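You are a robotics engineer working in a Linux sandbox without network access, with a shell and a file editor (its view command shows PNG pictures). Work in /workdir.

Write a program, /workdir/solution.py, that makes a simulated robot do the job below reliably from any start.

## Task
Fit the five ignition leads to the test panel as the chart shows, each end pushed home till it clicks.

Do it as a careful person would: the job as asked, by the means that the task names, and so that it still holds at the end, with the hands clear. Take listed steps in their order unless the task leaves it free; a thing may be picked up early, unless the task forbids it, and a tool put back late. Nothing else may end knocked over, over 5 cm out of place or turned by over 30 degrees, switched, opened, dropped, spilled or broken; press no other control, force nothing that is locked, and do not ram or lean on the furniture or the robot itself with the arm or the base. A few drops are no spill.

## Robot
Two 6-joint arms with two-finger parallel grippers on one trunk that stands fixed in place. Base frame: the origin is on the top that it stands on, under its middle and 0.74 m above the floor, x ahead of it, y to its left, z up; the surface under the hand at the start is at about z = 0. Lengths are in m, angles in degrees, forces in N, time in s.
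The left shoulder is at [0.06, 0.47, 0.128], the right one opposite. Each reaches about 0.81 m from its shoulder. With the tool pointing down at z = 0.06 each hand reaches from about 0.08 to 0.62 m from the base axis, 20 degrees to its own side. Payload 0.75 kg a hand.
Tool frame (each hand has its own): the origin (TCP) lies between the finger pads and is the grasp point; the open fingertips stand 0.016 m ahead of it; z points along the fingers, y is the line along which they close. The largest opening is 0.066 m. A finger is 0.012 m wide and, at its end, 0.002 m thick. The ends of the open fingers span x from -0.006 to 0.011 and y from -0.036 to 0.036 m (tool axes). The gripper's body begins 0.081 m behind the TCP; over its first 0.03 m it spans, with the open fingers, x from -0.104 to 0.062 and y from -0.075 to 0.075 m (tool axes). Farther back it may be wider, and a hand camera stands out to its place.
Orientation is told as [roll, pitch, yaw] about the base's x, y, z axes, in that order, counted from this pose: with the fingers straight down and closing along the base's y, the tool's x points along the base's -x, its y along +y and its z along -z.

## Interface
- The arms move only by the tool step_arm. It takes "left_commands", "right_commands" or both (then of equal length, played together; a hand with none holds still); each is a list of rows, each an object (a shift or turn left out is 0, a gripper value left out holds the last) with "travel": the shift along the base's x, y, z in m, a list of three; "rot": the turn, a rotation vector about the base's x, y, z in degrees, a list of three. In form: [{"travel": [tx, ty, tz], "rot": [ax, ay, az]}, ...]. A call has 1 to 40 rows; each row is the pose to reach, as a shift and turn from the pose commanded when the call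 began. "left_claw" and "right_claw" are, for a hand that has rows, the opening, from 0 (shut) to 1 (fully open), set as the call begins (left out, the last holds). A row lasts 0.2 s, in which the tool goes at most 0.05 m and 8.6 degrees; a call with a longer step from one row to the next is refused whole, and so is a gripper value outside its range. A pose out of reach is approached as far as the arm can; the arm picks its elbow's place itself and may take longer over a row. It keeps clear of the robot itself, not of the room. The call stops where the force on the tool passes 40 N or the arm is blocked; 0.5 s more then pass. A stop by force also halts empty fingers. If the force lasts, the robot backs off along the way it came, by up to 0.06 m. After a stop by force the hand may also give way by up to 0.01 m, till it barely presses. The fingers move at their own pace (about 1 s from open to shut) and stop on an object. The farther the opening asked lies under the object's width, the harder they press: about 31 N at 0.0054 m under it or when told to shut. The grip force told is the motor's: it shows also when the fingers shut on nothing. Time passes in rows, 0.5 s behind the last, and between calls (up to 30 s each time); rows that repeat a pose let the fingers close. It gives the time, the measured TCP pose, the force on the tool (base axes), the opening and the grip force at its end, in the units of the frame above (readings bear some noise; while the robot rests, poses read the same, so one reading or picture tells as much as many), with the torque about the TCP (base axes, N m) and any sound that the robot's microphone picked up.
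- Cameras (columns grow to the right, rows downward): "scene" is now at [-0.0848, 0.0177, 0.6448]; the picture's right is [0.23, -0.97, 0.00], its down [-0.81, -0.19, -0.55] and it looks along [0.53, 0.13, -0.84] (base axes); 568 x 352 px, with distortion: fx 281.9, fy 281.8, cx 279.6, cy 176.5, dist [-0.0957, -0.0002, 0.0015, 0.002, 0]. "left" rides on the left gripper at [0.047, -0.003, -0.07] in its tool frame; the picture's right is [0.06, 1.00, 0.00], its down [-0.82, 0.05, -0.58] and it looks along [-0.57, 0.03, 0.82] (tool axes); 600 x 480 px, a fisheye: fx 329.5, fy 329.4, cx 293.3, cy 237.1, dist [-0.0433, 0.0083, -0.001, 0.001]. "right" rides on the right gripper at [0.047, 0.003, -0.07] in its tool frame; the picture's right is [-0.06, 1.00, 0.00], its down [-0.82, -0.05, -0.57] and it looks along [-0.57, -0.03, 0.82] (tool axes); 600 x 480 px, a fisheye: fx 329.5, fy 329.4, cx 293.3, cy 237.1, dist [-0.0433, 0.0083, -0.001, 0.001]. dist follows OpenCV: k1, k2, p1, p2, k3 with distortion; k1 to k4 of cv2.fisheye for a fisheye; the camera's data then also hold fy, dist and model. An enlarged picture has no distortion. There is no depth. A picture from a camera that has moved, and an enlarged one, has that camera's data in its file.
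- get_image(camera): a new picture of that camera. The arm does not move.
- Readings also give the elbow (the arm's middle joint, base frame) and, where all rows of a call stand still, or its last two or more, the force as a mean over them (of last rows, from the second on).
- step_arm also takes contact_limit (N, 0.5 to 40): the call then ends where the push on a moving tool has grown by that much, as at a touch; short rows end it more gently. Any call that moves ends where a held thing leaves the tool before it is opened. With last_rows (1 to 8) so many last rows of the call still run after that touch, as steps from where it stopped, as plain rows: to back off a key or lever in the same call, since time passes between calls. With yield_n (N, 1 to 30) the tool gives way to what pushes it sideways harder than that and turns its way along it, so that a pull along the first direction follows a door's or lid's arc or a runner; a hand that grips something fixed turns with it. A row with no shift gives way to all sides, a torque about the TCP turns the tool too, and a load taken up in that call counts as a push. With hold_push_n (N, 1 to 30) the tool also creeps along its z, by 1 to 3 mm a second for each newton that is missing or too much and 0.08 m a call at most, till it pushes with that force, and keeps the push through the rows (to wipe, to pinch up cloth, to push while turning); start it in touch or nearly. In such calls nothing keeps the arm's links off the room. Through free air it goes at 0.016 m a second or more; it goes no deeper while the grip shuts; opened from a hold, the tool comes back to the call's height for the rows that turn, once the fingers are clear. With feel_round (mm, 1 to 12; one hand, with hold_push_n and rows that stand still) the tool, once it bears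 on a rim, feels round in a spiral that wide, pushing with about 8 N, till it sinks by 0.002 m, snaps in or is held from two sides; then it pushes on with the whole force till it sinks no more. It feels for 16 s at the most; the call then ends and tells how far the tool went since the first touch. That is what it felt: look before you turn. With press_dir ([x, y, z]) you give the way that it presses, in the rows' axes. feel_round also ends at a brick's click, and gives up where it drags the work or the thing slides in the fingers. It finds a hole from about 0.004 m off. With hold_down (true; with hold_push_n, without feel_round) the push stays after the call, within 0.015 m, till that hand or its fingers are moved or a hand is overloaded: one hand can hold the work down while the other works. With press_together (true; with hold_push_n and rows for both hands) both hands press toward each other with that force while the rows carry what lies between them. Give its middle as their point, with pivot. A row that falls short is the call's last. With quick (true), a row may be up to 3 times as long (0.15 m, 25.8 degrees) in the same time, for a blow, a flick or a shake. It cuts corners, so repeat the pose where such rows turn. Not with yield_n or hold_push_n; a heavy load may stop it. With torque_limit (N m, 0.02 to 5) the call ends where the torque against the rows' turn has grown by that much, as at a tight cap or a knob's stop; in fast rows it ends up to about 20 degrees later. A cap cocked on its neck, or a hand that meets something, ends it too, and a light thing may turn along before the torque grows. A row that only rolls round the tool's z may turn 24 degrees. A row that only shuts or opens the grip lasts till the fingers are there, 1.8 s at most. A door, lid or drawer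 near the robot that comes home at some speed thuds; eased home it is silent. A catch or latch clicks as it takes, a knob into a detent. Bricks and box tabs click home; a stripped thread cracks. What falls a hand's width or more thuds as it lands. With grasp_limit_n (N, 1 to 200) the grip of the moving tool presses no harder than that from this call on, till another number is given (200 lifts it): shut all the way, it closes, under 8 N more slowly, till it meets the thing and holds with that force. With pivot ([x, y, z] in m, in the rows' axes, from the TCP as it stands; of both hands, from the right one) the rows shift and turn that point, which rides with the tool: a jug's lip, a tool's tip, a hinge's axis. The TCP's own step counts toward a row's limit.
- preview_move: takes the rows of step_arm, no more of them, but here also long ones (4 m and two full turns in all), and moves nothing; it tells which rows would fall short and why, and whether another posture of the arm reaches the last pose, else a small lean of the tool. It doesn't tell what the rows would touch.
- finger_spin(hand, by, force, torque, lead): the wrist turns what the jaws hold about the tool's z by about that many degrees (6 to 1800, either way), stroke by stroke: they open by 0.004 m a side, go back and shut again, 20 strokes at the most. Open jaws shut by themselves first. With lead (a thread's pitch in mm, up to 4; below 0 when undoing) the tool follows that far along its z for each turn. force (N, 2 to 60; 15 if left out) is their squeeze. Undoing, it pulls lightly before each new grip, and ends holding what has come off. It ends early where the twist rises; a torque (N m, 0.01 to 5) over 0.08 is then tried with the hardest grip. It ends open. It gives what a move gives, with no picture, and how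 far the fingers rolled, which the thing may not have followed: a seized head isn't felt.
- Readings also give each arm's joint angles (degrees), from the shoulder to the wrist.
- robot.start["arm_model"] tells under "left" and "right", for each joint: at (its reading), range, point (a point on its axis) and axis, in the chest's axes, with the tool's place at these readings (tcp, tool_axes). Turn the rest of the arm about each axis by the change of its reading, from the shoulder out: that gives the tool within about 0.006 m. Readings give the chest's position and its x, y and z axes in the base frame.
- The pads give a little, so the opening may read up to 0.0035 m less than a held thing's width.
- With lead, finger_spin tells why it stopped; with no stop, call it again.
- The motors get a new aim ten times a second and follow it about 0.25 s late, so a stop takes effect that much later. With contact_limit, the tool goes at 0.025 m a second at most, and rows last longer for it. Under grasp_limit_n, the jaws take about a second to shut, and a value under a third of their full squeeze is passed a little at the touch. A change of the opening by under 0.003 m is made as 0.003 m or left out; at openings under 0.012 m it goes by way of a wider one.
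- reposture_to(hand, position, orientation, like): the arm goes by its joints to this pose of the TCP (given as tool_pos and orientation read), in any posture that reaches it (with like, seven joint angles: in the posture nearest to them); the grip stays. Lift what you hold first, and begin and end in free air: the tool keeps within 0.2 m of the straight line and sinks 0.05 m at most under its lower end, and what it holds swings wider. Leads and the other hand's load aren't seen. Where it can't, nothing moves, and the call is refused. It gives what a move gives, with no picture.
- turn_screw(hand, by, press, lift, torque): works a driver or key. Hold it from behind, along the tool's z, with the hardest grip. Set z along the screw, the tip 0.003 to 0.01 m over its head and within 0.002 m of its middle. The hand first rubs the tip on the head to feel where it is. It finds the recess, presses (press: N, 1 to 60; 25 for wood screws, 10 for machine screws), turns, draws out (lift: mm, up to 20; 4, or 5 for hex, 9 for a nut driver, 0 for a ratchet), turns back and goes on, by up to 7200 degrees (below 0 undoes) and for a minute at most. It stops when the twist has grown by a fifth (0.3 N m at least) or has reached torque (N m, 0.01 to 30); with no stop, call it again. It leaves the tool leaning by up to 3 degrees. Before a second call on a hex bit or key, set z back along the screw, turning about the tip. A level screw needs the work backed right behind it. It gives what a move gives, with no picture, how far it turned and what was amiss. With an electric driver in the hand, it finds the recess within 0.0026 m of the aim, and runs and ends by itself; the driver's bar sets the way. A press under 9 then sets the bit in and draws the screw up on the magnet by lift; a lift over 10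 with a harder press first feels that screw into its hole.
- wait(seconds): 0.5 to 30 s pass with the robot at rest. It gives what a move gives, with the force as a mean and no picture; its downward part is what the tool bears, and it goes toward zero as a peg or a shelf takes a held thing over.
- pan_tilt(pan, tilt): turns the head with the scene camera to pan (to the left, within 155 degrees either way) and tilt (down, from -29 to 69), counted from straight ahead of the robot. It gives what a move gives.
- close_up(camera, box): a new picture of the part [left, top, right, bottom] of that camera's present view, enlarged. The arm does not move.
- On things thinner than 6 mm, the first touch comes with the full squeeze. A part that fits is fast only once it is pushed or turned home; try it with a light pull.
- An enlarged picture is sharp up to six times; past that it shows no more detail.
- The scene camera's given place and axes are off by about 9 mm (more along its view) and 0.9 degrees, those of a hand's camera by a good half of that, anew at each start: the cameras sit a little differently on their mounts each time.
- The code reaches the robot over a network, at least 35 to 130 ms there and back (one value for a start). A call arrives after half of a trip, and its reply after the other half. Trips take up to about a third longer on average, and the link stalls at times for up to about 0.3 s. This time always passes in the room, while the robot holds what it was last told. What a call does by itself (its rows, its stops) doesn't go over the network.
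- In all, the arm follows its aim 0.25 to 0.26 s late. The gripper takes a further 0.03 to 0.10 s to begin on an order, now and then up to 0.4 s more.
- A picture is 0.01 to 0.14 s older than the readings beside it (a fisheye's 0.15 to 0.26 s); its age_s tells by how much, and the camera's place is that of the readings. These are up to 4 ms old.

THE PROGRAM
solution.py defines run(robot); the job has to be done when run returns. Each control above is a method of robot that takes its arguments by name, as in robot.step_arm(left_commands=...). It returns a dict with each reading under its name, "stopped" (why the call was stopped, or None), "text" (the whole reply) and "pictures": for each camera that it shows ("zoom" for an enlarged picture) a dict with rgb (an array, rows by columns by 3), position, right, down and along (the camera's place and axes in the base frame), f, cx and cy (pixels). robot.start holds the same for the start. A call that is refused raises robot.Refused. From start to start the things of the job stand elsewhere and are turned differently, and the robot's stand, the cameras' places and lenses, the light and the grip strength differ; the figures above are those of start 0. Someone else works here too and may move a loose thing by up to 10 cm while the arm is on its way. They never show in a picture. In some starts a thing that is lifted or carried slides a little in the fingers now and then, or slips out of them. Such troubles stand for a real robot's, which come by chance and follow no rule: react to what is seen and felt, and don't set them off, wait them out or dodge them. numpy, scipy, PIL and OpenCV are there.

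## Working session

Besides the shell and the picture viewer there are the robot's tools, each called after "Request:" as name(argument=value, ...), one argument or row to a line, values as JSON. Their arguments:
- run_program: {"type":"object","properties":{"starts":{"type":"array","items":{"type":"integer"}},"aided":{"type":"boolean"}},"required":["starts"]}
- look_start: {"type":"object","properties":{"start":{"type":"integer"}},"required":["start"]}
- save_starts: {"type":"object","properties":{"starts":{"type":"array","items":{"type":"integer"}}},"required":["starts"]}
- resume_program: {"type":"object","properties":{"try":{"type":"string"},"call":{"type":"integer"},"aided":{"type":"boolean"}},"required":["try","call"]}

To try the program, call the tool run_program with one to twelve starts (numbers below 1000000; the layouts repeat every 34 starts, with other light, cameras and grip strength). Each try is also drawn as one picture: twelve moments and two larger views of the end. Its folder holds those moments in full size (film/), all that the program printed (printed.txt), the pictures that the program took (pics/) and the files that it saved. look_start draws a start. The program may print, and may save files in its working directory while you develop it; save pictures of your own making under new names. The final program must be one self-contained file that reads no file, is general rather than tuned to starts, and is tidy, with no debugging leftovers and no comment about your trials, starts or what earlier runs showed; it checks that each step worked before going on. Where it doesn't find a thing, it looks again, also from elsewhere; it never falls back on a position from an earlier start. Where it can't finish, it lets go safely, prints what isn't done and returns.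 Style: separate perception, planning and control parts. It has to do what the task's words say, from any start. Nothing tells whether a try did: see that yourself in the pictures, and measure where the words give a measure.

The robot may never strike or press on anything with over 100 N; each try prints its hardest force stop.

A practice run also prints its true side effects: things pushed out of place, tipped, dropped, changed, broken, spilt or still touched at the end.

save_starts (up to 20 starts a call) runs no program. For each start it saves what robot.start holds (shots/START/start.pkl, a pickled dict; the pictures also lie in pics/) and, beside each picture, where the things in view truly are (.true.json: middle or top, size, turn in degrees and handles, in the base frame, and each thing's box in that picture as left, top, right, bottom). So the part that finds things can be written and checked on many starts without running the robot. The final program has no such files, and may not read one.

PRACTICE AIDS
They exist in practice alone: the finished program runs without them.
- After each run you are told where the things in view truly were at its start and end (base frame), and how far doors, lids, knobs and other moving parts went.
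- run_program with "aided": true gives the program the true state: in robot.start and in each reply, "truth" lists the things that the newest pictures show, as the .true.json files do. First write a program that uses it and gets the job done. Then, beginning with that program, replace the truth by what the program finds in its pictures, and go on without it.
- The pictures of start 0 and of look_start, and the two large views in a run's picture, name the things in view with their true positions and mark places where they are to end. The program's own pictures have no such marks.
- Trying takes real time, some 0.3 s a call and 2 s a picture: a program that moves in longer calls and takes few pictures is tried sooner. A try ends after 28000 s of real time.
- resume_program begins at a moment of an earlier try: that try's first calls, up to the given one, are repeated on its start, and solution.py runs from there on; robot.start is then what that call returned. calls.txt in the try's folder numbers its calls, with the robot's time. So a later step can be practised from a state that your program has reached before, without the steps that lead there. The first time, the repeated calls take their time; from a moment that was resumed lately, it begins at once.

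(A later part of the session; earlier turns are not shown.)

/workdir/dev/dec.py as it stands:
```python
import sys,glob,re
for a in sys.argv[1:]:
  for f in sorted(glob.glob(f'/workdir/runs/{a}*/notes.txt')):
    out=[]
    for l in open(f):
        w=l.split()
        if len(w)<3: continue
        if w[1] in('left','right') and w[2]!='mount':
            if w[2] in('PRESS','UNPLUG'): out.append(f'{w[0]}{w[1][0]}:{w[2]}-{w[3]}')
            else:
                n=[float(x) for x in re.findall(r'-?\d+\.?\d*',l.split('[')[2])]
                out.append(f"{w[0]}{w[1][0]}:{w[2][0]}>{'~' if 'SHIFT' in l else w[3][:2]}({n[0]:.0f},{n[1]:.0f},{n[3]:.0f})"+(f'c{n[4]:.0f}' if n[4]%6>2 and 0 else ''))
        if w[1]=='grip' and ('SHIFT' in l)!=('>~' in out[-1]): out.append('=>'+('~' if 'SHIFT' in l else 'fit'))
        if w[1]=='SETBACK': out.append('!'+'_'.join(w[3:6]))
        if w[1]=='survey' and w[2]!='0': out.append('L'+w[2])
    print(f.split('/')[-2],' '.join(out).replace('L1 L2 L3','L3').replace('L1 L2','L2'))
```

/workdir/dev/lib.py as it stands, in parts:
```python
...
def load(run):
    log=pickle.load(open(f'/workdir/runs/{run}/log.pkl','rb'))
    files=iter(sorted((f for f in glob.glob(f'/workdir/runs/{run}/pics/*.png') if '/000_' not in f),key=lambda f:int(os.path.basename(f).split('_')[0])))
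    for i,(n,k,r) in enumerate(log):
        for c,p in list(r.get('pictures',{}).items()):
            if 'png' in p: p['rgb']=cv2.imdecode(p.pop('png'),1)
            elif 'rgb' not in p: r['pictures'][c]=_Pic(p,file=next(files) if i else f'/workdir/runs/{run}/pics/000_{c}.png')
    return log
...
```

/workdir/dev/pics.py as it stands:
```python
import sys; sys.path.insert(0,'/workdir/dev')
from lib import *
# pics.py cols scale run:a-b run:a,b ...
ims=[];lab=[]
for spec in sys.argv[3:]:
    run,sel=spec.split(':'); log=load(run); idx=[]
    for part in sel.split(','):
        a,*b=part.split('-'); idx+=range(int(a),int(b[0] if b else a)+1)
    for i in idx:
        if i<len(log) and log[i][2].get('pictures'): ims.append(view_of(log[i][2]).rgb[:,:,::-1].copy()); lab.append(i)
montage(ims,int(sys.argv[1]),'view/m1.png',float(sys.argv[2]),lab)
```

```bash
cd /workdir && python dev/dec.py 044_start398 | cut -c1-1300; python dev/dec.py 044_start392 044_start426 044_start437 044_start386 034_start228 034_start262 034_start296; cat > dev/fs.py <<'P'
import sys,pickle
for run in sys.argv[1:]:
    log=pickle.load(open(f'/workdir/runs/{run}/log.pkl','rb'))
    for i,(n,k,r) in enumerate(log):
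        if 'limit' in (r.get('stopped') or ''):
            h='left' if 'left_commands' in k else 'right'; print(run,i,r['stopped'][:90])
            for j in range(i-2,i+1):
                r=log[j][2]; print('  ',j,log[j][0],*[r.get(h+'_'+a) for a in('tool_pos','orientation','wrist_force','opening')])
P
python dev/fs.py 044_start437 044_start398; grep -B5 -m1 SETBACK runs/044_start437/notes.txt | cut -c1-120
```

```text
044_start398 [35]l:b>2(64,382,38) [67]l:o>bl(-40,352,47) [103]r:o>gr(110,-314,-37) [130]r:b>4(-38,-183,-40) [159]r:g>co(-88,-151,-20) [185]r:g>mi(-100,-239,-62) [211]l:b>1(160,382,30) [237]l:o>wh(18,249,-2) !plug_does_not [367]l:UNPLUG-1 [393]l:o>~(-81,93,-73) [415]l:b>1(82,536,17) L3 [459]l:UNPLUG-1 [483]l:b>1(64,566,31) [510]l:o>wh(1,288,32) !plug_is_not [534]l:UNPLUG-1 [559]l:b>1(-72,400,73) [592]l:UNPLUG-1 [615]l:b>1(-111,237,-34) [641]l:o>wh(-16,315,29) L3 [684]l:o>~(-78,21,-52) !plug_is_no L3 [707]l:b>3(-114,344,70) L3 [752]l:UNPLUG-3 [781]l:o>~(-84,41,-55) !fingers_have_not L1 [804]l:o>~(-57,107,3) [821]l:b>3(-125,313,68) [855]l:o>ye(-48,277,44) !plug_is_no [863]l:o>ye(-48,277,44) !plug_is_no [871]r:o>ye(-48,277,44) !plug_is_no [881]l:UNPLUG-3 [911]l:UNPLUG-white [942]l:o>~(-45,302,93) =>fit [975]l:UNPLUG-white L2 [1011]l:o>~(-161,187,-86) [1034]l:o>wh(-60,222,-95) !plug_does_not L1 [1140]l:o>wh(-4,11,-3) !plug_is_no L1 [1153]r:o>wh(-5,11,-4) !plug_cannot_be L1 [1166]l:o>wh(5,54,21) !plug_cannot_be L1 [1179]l:o>wh(5,55,20) !plug_is_no L1 [1192]r:o>wh(4,56,20) !plug_is_no L1 [1207]l:o>wh(4,63,21) !plug_is_no L1 [1220]l:o>wh(4,64,21) !plug_is_no L1 [1233]l:o>wh(4,64,21) !plug_cannot_be L1 [1246]l:b>3(-233,158,91) !plug_is_not L2 [1277]l:b>3(-103,319,110) !plug_is_no L2 [1298
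044_start392 [33]l:b>2(-8,204,20) [61]l:o>bl(-7,259,21) [96]r:o>gr(-20,-261,-17) [122]r:b>4(-68,-251,-56) [153]r:g>~(101,-188,4) [169]r:g>co(35,-179,6) [195]r:g>mi(-57,-248,-46) [225]l:b>1(172,421,17) L3 [271]l:o>wh(24,473,60) [304]l:o>~(-17,280,63) [322]l:b>3(27,353,46) [353]l:UNPLUG-3 [378]l:b>3(-27,422,43) [410]l:o>ye(-228,141,-171)
044_start426 [33]l:b>2(-8,204,21) [62]l:o>bl(-10,268,24) [93]r:o>gr(-20,-260,-16) [119]r:b>4(-70,-250,-57) [152]r:g>~(100,-187,3) [169]r:g>co(24,-187,5) [195]r:g>mi(-62,-246,-50) [223]l:b>1(172,421,16) L3 [267]l:o>wh(20,464,57) [298]l:o>~(-23,286,67) [317]l:b>3(16,342,47) [346]l:UNPLUG-3 [372]l:b>3(-31,424,52) [403]l:o>ye(-217,95,-155)
044_start437 [38]l:b>2(-83,363,-12) =>~ [58]l:b>2(-90,315,14) [86]l:o>bl(-125,399,66) =>~ [102]l:o>bl(-109,311,64) [133]r:o>gr(75,-260,16) [161]r:b>4(-61,-182,-41) [190]r:g>~(21,-196,-30) [207]r:g>co(35,-167,5) [233]r:g>mi(-75,-229,-52) !right_arm_was [244]r:g>mi(-75,-229,-52) [271]l:b>1(35,284,-13) [299]l:o>wh(-30,329,34) [330]l:b>3(76,408,9) [361]l:o>ye(-97,338,78)
044_start386 [34]l:b>2(167,305,-4) [64]l:o>bl(-106,311,56) [96]r:b>~(92,-343,-35) [113]r:o>gr(23,-359,-23) !plug_is_no [122]r:o>gr(23,-358,-23) !plug_is_no [131]r:b>~(28,-388,-38) [152]r:b>~(43,-347,-28) [171]r:o>gr(28,-367,-18) [197]r:b>4(-124,-183,-88) =>~ [217]r:b>4(-68,-189,-69) [249]r:g>~(95,-205,-12) [266]r:g>co(37,-206,2) [292]r:g>mi(-67,-249,-50) [320]l:b>1(-47,350,-16) [348]l:o>wh(-64,412,57) =>~ [366]l:o>wh(-31,343,38) [395]l:b>3(62,362,11) [428]l:o>ye(-110,296,66)
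034_start228 [37]l:b>2(63,382,37) [66]l:o>bl(-38,340,50) =>~ [84]l:o>bl(-98,398,82) [115]r:o>gr(109,-314,-37) [141]r:b>4(-81,-207,-53) [173]r:g>co(-86,-149,-18) [199]r:g>mi(-76,-232,-52) [225]l:b>1(160,381,30) [252]l:o>wh(17,250,-1) [281]l:b>3(-110,245,-33) [313]l:o>ye(-80,288,56)
034_start262 [35]l:b>2(64,382,36) [64]l:o>bl(-38,349,44) [95]r:o>gr(109,-314,-38) [120]r:b>4(-87,-199,-62) [154]r:g>co(-84,-144,-17) [179]r:g>mi(-80,-232,-56) [205]l:b>1(160,381,29) [231]l:o>wh(17,249,-3) [272]r:PRESS-white [290]l:b>3(-108,237,-35) [324]l:o>ye(-82,290,55)
034_start296 [35]l:b>2(63,382,38) [70]l:o>bl(-38,349,46) [102]r:o>gr(108,-313,-38) [128]r:b>4(-68,-198,-50) [163]r:g>co(-89,-144,-18) [189]r:g>mi(-82,-233,-56) [215]l:b>1(159,381,30) [241]l:o>wh(17,251,-1) [270]l:b>3(-110,236,-35) [301]l:o>ye(-84,290,57)
044_start437 237 stopped in row 4 (right hand): the force on the tool passed its limit at 47 N (the reading
   235 close_up None None None None
   236 step_arm [0.2375, -0.3374, 0.0306] [0.4, -27.2, -56.4] [0.7, 0.8, 2.6] 0.0254
   237 step_arm [0.2376, -0.3376, 0.0191] [0.4, -27.6, -55.4] [-1.6, 0.5, 4.7] 0.0257
044_start398 816 stopped in row 18 (left hand): the force on the tool passed its limit at 48 N (the reading
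   814 step_arm [0.2637, -0.0189, 0.0552] [2.5, -19.6, 1.4] [0.4, -1.2, -4.9] 0.0128
   815 step_arm [0.2635, -0.0188, 0.0551] [2.6, -19.5, 1.3] [1.1, -4.2, -1.7] 0.0128
   816 step_arm [0.2628, 0.1648, 0.1282] [-5.9, -31.7, 21.8] [4.3, -7.2, -5.6] 0.013
[233] survey 0 5 plugs [2, 2, 2] [29.1]
[233] right grey middle [ -75.1 -229.3    7.5] -52  0.0
[235]     rating 0.67 0.61
[235]   lying [ 1.  -2.7 -6.8] 0 [ 241.4 -340.7    0.7]
[235]   grip 26 0 0.031 [5. 5.] 0.0 0.0 
[240] SETBACK the right arm was stopped in row 4 (right hand): the force on the tool passed its limit at 47 N (the readi
```

```bash
cd /workdir && awk -F'[][]' '$2>=237 && $2<=368' runs/044_start398/notes.txt | grep -v rating | cut -c1-110 | head -62; python dev/pics.py 4 0.66 044_start398:236,239-300,362-367
```

```text
[237] survey 0 2 plugs [0] [30.5]
[237] left orange white [ 18.3 248.7   7.5] -2  2.1
[239]   lying [-5.5 -2.   9.4] 2 [324.9 125.6  16.9]
[241]   lying [ 0.1 -0.   0. ] 0 [325.1 125.5  16.9]
[241]   grip 40 -18 0.031 [5. 5.] 0.0 4.32 
[243]   down [ 0.   0.7 -2. ] [ 1.1 -1.   2.1]
[244]   shut 0.013
[249]   held 0.013 [-1.5  0.5  2.7] [-0.1  9.7 -0.1]
[252]   held 0.0128 [-1.9  0.1  4.3] [-0.7  3.2 -0.6]
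[252]   no sighting None
[252]   fit white 5 0.01 0 0
[254]    set [-2.9  0.4  0.3] [-0.1  0.1] [-0.4 10.4  1.1] 
[255]    wiggle 4 [ 9.3  1.9 -1.4] [-0.4 -0. ] [-3.   1.8 -0.2] 
[256]    push 10 [10.5 -0.3 -2.1] [-0.1 -0.1] [-10.8   7.3  -2.4] 
[258]    push 14 [13.1 -0.6 -2.9] [ 0.2 -0.3] [-15.3  -4.9  -0.2] 
[260]    push 14 [13.4 -0.7 -2.8] [-0.3 -0.6] [-15.6   6.8  -0.6] 
[262]    push 18 [13.5  0.1 -3.3] [-0.2 -0.7] [-1.6  6.5 -0.8] 
[264]    push 22 [13.5  0.2 -3.4] [-0.2  0.1] [-0.1  7.2 -0.2] 
[266]    push 24 [13.6 -0.4 -4.1] [-0.3 -0.2] [-0.7  6.8 -0.8] 
[269]    pull 0 [13.   0.2 -4.3] [0.1 0.1] [  3.8 -14.5  -1.3] 
[270]    pull 3 [-8.5 -8.9 -6.1] [ 0.6 -1.7] [  1.2 -10.1  -1.4] 
[276]   held 0.0128 [ 1.8 -0.3 -3. ] [ 0.5 -0.4  0.4]
[276]   no sighting None
[276]   fit white 10 0.04 0 0
[278]    set [-2.9 -0.4  1.5] [ 0.2 -0. ] [-0.7  5.3 -0.5] 
[279]    wiggle 4 [5.6 1.2 1.4] [-0.3 -0.2] [-5.4  7.7 -1.7] 
[280]    push 10 [ 5.7 -0.6  1.8] [ 0.1 -0.1] [-13.4  15.   -1.7] 
[282]    push 14 [ 5.6 -1.4  1.4] [ 0.1 -0.1] [-17.7  12.2  -1.2] 
[284]    push 18 [ 5.9 -0.3  0.5] [-0.1  0.1] [-0.7  6.  -0.4] 
[286]    push 22 [ 5.7 -0.9  0.7] [-0.2 -0.4] [-0.1  5.5 -0.8] 
[288]    push 24 [ 6.2 -1.9 -1.9] [-0.3 -0.7] [ 0.   4.2 -0.9] 
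[290]    push 24 [ 6.7 -0.6 -1.9] [-0.1 -0.1] [-1.7  7.5 -0.7] 
[292]    push 26 [ 6.8 -0.9 -2. ] [ 0.  -0.1] [-0.8  4.9 -0.9] 
[294]    push 26 [ 8.4 -0.7 -4.6] [-0.5 -0.7] [-1.1  6.5 -1.1] 
[297]    pull 0 [ 4.3 -1.   0.9] [0.2 0.3] [ 0.2  3.  -2.1] 
[298]    pull 0 [-0.1 -1.6 -1.5] [-0.1  0. ] [ 1.8 -9.1 -2.4] 
[304]   held 0.0128 [-11.8   0.   12.9] [ 0.  -0.1  0. ]
[304]   no sighting None
[304]   fit white 5 0.01 0 1.5
[306]    set [-3.9 -1.1  4.3] [0. 0.] [-0.7  5.8  1.2] 
[307]    wiggle 4 [24.8 10.8  3. ] [-0.8  1.7] [-0.5  8.   0.1] 
[309]    pull 0 [20.3  1.4  1.2] [0.  0.1] [-1.8  9.9  0.5] 
[310]    pull 0 [16.2  0.9 -1.7] [ 0.1 -0.1] [ 1.5 -7.9 -0.5] 
[311]    pull 0 [11.9  0.2 -2.6] [-0.2 -0.2] [  3.2 -11.   -1.7] 
[312]    pull 0 [ 7.6  0.2 -4.1] [-0.1 -0.2] [ 1.2 -7.  -2.6] 
[313]    pull 0 [ 4.   0.1 -4. ] [-0.2 -0.2] [ 0.8 -9.2 -1.8] 
[314]    pull 0 [ 0.1  2.2 -7.2] [ 0.2 -0.1] [  1.3 -11.2  -2.1] 
[315]    pull 0 [-4.   1.1 -3.6] [-0.1 -0. ] [ 0.7  1.  -2.2] 
[321]   held 0.0128 [ 1.7 -0.5 -1.3] [0.4 0.7 0.3]
[321]   no sighting None
[321]   fit white 5 0.01 0 -1.5
[323]    set [-2.6  0.4  2.1] [0.2 0. ] [-1.1 11.1  0.5] 
[324]    wiggle 4 [21.8  8.2  1.3] [-0.6  1.9] [-1.   4.2  0.5] 
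[326]    pull 0 [16.2 -2.9 -1.8] [-0.  -0.2] [ 0.1 -1.8  0.8] 
[327]    pull 0 [11.3  0.6 -7.2] [-0.1  0.3] [  2.1 -11.2  -2. ] 
[328]    pull 0 [ 6.2  1.2 -7.5] [-0.   0.2] [ 0.8 -0.4 -3.7] 
[329]    pull 0 [ 1.8  0.2 -8.2] [0.  0.1] [  1.1 -12.9  -1.2] 
[330]    pull 0 [-2.   0.8 -7.5] [-0.   0.1] [ 1.1 -2.8 -2.6] 
[334]   held 0.0128 [-0.9  0.4  0.3] [-0.5 -0.6 -0.4]
[334]   no sighting None
[334]   fit white 5 0.01 1.5 0
[336]    set [-2.1  0.6  2.8] [-0. -0.] [-0.4 -1.3 -0.9] 
```

View /workdir/view/m1.png

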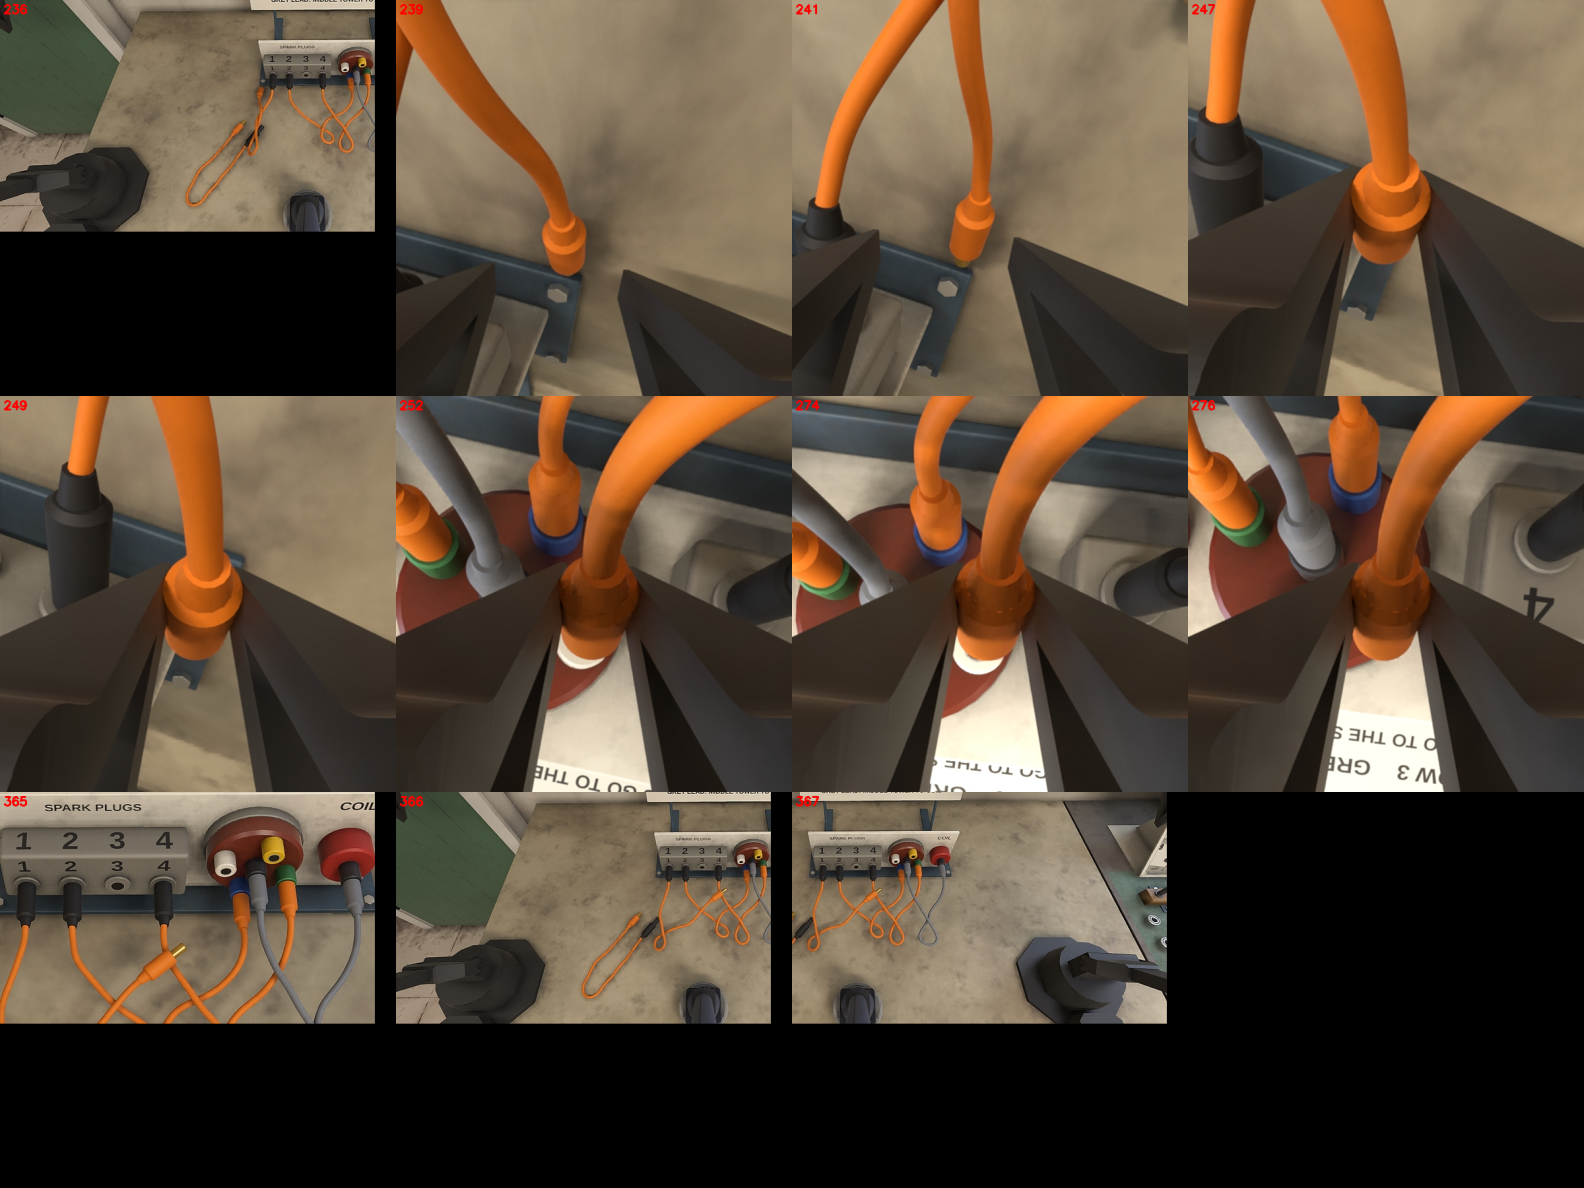

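```bash
cd /workdir && ls src dev | head -80 && wc -l src/*.py && cat dev/build.sh
```

```text
dev:
_j.py
all_src.py
b1.py
ba1.pkl
ba1.py
base0.py
build.sh
c1.py
c160.pkl
c160.py
c160b.py
c194.py
calls.py
chart.py
cx0.pkl
cx1.pkl
cx1.py
cx2.py
dec.py
dn.py
dump.py
dump2.py
e10.py
e11.py
e12.py
e13.py
e14.py
e15.py
e16.py
e17.py
e18.py
e2.py
e3.py
e4.py
e5.py
e6.py
e7.py
e8.py
e9.py
ed.py
ell.py
final040.py
fing.py
fitlib.py
fits.py
fs.py
g1.py
hv.py
hv2.py
jump.py
jump.sh
k1.pkl
k1.py
k2.py
k3.pkl
k3.py
k4.py
k5.py
k6.py
k7.py
last.py
lay.py
lay2.py
lay3.py
lib.py
logproxy.py
lv.py
mk.py
mk2.py
mk3.py
mk4.py
mk5.py
mk6.py
mont.py
mp.py
mw1.py
mw1b.py
mw2.py
names.py
   153 src/a_geometry.py
   117 src/b_parts.py
    75 src/bb_kinematics.py
   244 src/c_panel.py
   439 src/d_leads.py
   414 src/f_planning.py
   260 src/g_control.py
   271 src/h_look.py
   428 src/i_task.py
  2401 total
#!/bin/bash
# build.sh final -> no debug lines; build.sh EXTRA... -> debug build with dev/EXTRA.py appended
cd /workdir
python - "$@" <<'P'
import sys,glob,re
text='\n\n\n'.join(open(f).read().strip('\n') for f in sorted(glob.glob('src/[a-y]*.py')))+'\n'
if sys.argv[1:]==['final']:
    text=re.sub(r'\n{4,}','\n\n\n',''.join(l for l in text.splitlines(True) if not l.rstrip().endswith('# DEV')))
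else:
    text+=''.join('\n\n'+open(f'dev/{f}.py').read() for f in sys.argv[1:])
open('solution.py','w').write(text)
P
python -m py_compile solution.py && wc -l solution.py
```

```bash
cd /workdir && cat src/g_control.py
```

```text
# ======================================================================================
# Control: one arm
# ======================================================================================


class Setback(Exception):
    """A step did not work; the job looks again and tries anew."""


class Arm:
    """Moves one arm to true poses, and presses with it, in spite of its soft joints."""

    PLAY = np.radians([0.15, 0.6, 0.45, 0.15, 0.2, 0.18])     # by which friction makes each joint lag
    STIFFNESS = np.array([68.0, 200, 240, 45, 120, 8])         # of each joint, in N m a radian
    TURNING = np.radians(0.1)                                  # a joint's step that is worth a reversal
    MOST_LAG = 63 * MM                                         # beyond this a push needs hold_push_n
    EMPTY = 9 * MM                                             # an opening that is too narrow for a plug

    def __init__(self, robot, hand):
        self.robot, self.hand, self.side = robot, hand, SIDES[hand]
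        self.nominal = Kinematics.of(robot.start, hand)
        self.calibration = Calibration(self.nominal, ORIGIN)
        self.lens = View(robot.start["pictures"][hand])
        self.parking = Pose(np.array([0.24, 0.48 * self.side, 0.33]), tool_axes(0, 0))
        self.heard, self.held = "", None
        self.take(robot.start)
        self.mount = self.reading.inverse() @ self.lens.pose
        self.aim, self.slack = self.angles, np.zeros(6)

    @property
    def model(self):
        return self.calibration.model

    @property
    def pose(self):
        return self.model.forward(self.angles)

    def take(self, reply):
        """Note the readings of a reply."""
        axes = Rotation.from_euler("xyz", reply[f"{self.hand}_orientation"], degrees=True).as_matrix() @ TOOL_DOWN
        self.reading = Pose(np.array(reply[f"{self.hand}_tool_pos"]), axes)
        rough = np.radians(reply[f"{self.hand}_joint angles"])[JOINTS]
        fine = self.nominal.inverse(self.reading, rough)
        self.angles = fine if fine is not None and np.abs(fine - rough).max() < 0.03 else rough
        self.opening = reply[f"{self.hand}_opening"]
        self.force = np.array(reply[f"{self.hand}_wrist_force"])
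        self.heard += str(reply.get("heard", ""))
        return reply

    def drive(self, aims, opening=None, **options):
        """Command these joint angles, one set a row. Returns why the call was stopped, or None."""
        origin = self.nominal.forward(self.aim)
        steps = [origin.to(self.nominal.forward(aim)) for aim in aims]
        options[f"{self.hand}_commands"] = [{"travel": step[:3].tolist(), "rot": np.degrees(step[3:]).tolist()}
                                            for step in steps]
        if opening is not None:
            options[f"{self.hand}_claw"] = float(np.clip(opening / FULL_OPENING, 0, 1))
        try:
            stopped = self.take(self.robot.step_arm(**options))["stopped"]
        except self.robot.Refused as refusal:
            raise Setback(f"a move of the {self.hand} arm was refused: {refusal}") from refusal
        self.aim, self.slack = (self.angles, np.zeros(6)) if stopped else (aims[-1], self.slack)
        return stopped

    def rows(self, aims, pace):
        """The way from the present command through these aims, cut into steps that fit into a row."""
        rows = [self.aim]
        for aim in aims:
            step = self.nominal.forward(rows[-1]).to(self.nominal.forward(aim))
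            count = int(max(norm(step[:3]) / pace, norm(step[3:]) / 0.11) + 0.999) or 1
            rows += list(np.linspace(rows[-1], aim, count + 1)[1:])
        return rows[1:]

    def grip(self, opening):
        self.drive([self.aim], opening)

    def follow(self, path, pace=40 * MM, opening=None):
        """Pass through these postures; each joint's command leads by the play that it has to take up."""
        start = before = self.aim - self.PLAY * self.slack
        aims = []
        for angles in path:
            self.slack = np.clip(self.slack + (angles - before) / self.TURNING, -1, 1)
            aims.append(angles + self.PLAY * self.slack)
            before = angles
        rows = self.rows(aims, pace)
        for first in range(0, len(rows), 30):
            part = rows[first:first + 30]
            stopped = self.drive(part + part[-1:], opening)
            if stopped:
                raise Setback(f"the {self.hand} arm was {stopped}")
        trust = 0.6 + 0.4 * ramp(np.abs(before - start).max(), 0.03, 0.1)
        self.aim = self.aim + trust * (self.angles - before)

    def wound(self, pose, point, force):
        """The aim at which the joints are wound up so that a point of the tool at this pose presses with that force."""
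        angles = self.model.inverse(pose, self.angles)
        if angles is None:
            raise Setback(f"the {self.hand} arm cannot reach that far")
        tool, points, axes = self.model.chain(angles)
        jacobian = np.c_[np.cross(axes, tool.apply(point) - points), axes].T
        onward = angles - self.angles + np.linalg.solve(jacobian, np.r_[0.3 * MM * force, 0, 0, 0])
        return angles + self.PLAY * np.clip(onward / self.TURNING, -1, 1) + force @ jacobian[:3] / self.STIFFNESS

    def lag(self, aim):
        return self.nominal.forward(aim).p - self.reading.p

    def lean(self, steps, point):
        """Go through these poses and forces, with which a point of the held plug presses, a row each."""
        aims = [self.wound(pose, point, force) for pose, force in steps]
        self.drive(self.rows(aims, 25 * MM) + aims[-1:] * 2)
        if self.opening < self.EMPTY:
            raise Setback("the plug has slipped out of the fingers")

    def weakness(self, point):
        """Grows with how far the first joint gives when the hand pushes ahead at this point."""
        reach = (point - self.model.points[0])[:2]
        return norm(reach) * abs(reach[1])

    def push(self, pose, point, force):
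        """Make for this pose while a point of the tool presses straight on with that force."""
        aim = self.wound(pose, point, force)
        share = min(self.MOST_LAG / norm(self.lag(aim)), 1)
        self.lean([(pose, share * force)] * 3, point)
        if share < 1:
            way = unit(self.lag(aim) - self.lag(self.wound(pose, point, 0.9 * force)))
            self.drive(self.rows([aim], 40 * MM) + [aim] * 7, hold_push_n=float(force @ way), press_dir=way.tolist())

    def relax(self):
        """Stop pressing."""
        self.slack = np.zeros(6)
        self.drive(self.rows([self.angles] * 2, 25 * MM))

    def go(self, pose, pace=20 * MM, opening=None):
        """Move on a straight line to a pose nearby."""
        goal = self.model.inverse(pose, self.angles)
        if goal is None:
            raise Setback(f"the {self.hand} arm cannot reach that far")
        self.follow(line(self.model, self.angles, goal, pace), pace * 1.5, opening)

    def travel(self, room, pose, height, opening=None, pace=40 * MM):
        """Move to a pose far off, clear of the room."""
        goal = self.model.posture(pose)
        width = max(self.opening, opening or 0)
        path = None if goal is None else plan_route(room, self.model, self.angles, goal, width, self.held, height)
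        if path is None:
            raise Setback(f"the {self.hand} arm has no clear way")
        self.follow(path, pace, opening)

    def park(self, room, tries=3):
        """Move out of the scene camera's view of the bench, setting out anew after a stop."""
        try:
            if norm(self.pose.p - self.parking.p) > 0.04:
                self.travel(room, self.parking, 0.2)
        except Setback:
            if tries == 1:
                raise
            self.park(room, tries - 1)

    def solids(self):
        """Hulls round the links and the hand."""
        tool, points, _ = self.model.chain(self.angles)
        shoulder, elbow, wrist = points[[1, 2, 4]]
        foot = shoulder * [1, 1, 0]
        rods = [(foot, foot, 0.125), (foot, shoulder, 0.09), (shoulder, elbow, 0.06), (elbow, wrist, 0.06)]
        hand = [tool.apply(balls[:, None, :3] + (balls[:, 3, None, None] + 8 * MM) * BALL)
                for balls in (HAND_BODY, finger_balls(self.opening))]
        return [np.r_[a + radius * BALL, b + radius * BALL] for a, b, radius in rods] + hand


# ======================================================================================
# Control: pushing a plug home
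# ======================================================================================


class Insertion:
    """Works the plug that an arm holds into one socket."""

    INSIDE, OFF_LINE, LAST_STRETCH = 4 * MM, 3.5 * MM, 6.5 * MM
    # Forces ahead, away from the arm's own side and up, one after the other whenever the plug stands still.
    PUSHES = [(10, 0, 0), (14, 0, 0), (18, 0, 0), (22, 0, 3), (24, 5, -3),
              (24, -4, 0), (26, 5, 3), (26, 0, -4), (28, 6, 0)]

    def __init__(self, arm, fit, seated, held):
        self.arm, self.fit, self.seated, self.held = arm, fit, seated, held
        self.nose, self.inward, self.tip = seated.shape.nose, seated.axis, held.tip
        arm.heard = ""

    @property
    def depth(self):
        """How far the tip is beyond the socket's mouth."""
        return self.nose + (self.arm.pose.apply(self.tip) - self.seated.tip) @ self.inward

    @property
    def in_line(self):
        return norm(np.cross(self.arm.pose.apply(self.tip) - self.seated.tip, self.inward)) < self.OFF_LINE

    @property
    def clicked(self):
        return "snap" in self.arm.heard and self.depth > self.nose - self.INSIDE

    @property
    def deep(self):
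        """Whether the socket would hold the plug by itself."""
        return self.clicked or self.in_line and self.depth > self.nose - self.LAST_STRETCH

    def pose_at(self, depth):
        return self.fit.drawn(self.nose - depth)

    def where(self):  # DEV
        plug = self.held.carried_by(self.arm.pose)  # DEV
        return (plug.tip - self.seated.tip + self.nose * self.inward) * 1000, np.degrees(np.cross(self.inward, plug.axis))[1:], self.arm.force, self.arm.heard  # DEV
    # DEV
    def enter(self):
        """Set the tip on the mouth and circle it under a light push until it slips in."""
        for gap in (10, 3):
            self.arm.go(self.pose_at(-gap * MM), pace=4 * MM)
        note("   set", *self.where())  # DEV
        steps = [(self.pose_at(depth * MM), np.zeros(3)) for depth in (-1, 1, 3)]
        for force, radius in ((4, 1.5), (7, 2.5), (10, 2.5)):
            centre = self.pose_at(max(self.depth, MM) + 2 * MM)
            ring = [centre.moved(radius * MM * turn(angle * self.inward) @ self.fit.up)
                    for angle in np.linspace(0, 2 * np.pi, 9)]
            self.arm.lean(steps + [(pose, force * self.inward) for pose in [centre] * 2 + ring + [centre]], self.tip)
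            note("   wiggle", force, *self.where())  # DEV
            if self.depth > self.INSIDE or not self.in_line:
                break
            steps = []
        return self.depth > self.INSIDE and self.in_line

    def stroke(self, way, ahead, aside, up):
        lead = np.clip(self.nose + MM - self.depth, MM, 3 * MM) if way > 0 else -4 * MM
        force = way * (ahead * self.inward - aside * self.arm.side * Y_AXIS) + up * Z_AXIS
        self.arm.push(self.pose_at(self.depth + lead), self.tip, force)
        note("   push" if way > 0 else "   pull", ahead, *self.where())  # DEV

    def shove(self, way, pushes, done):
        """Push (way 1) or pull (way -1) until done, harder and with a waggle each time that the plug stands still."""
        pushes = list(pushes)
        while pushes and not done():
            before = self.depth
            self.stroke(way, *pushes[0])
            if way > 0 and self.clicked and self.depth < self.nose + MM:     # the click comes just before the seat
                self.stroke(way, *pushes[0])
            if way * (self.depth - before) < 2 * MM:
                del pushes[0]
        self.arm.relax()

    def push_home(self):
        self.shove(1, self.PUSHES, lambda: self.clicked or not self.in_line or self.depth > self.nose + 8 * MM)

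    def withdraw(self):
        """Draw the plug out; False if it is fast in the socket."""
        self.arm.relax()
        self.shove(-1, [(0, 0, 0), (3, 0, 0), (6, 0, 0)] + self.PUSHES, lambda: self.depth < 0)
        if self.depth > self.INSIDE and self.in_line:
            return False
        self.arm.go(self.pose_at(-22 * MM), pace=8 * MM)
        return True
```

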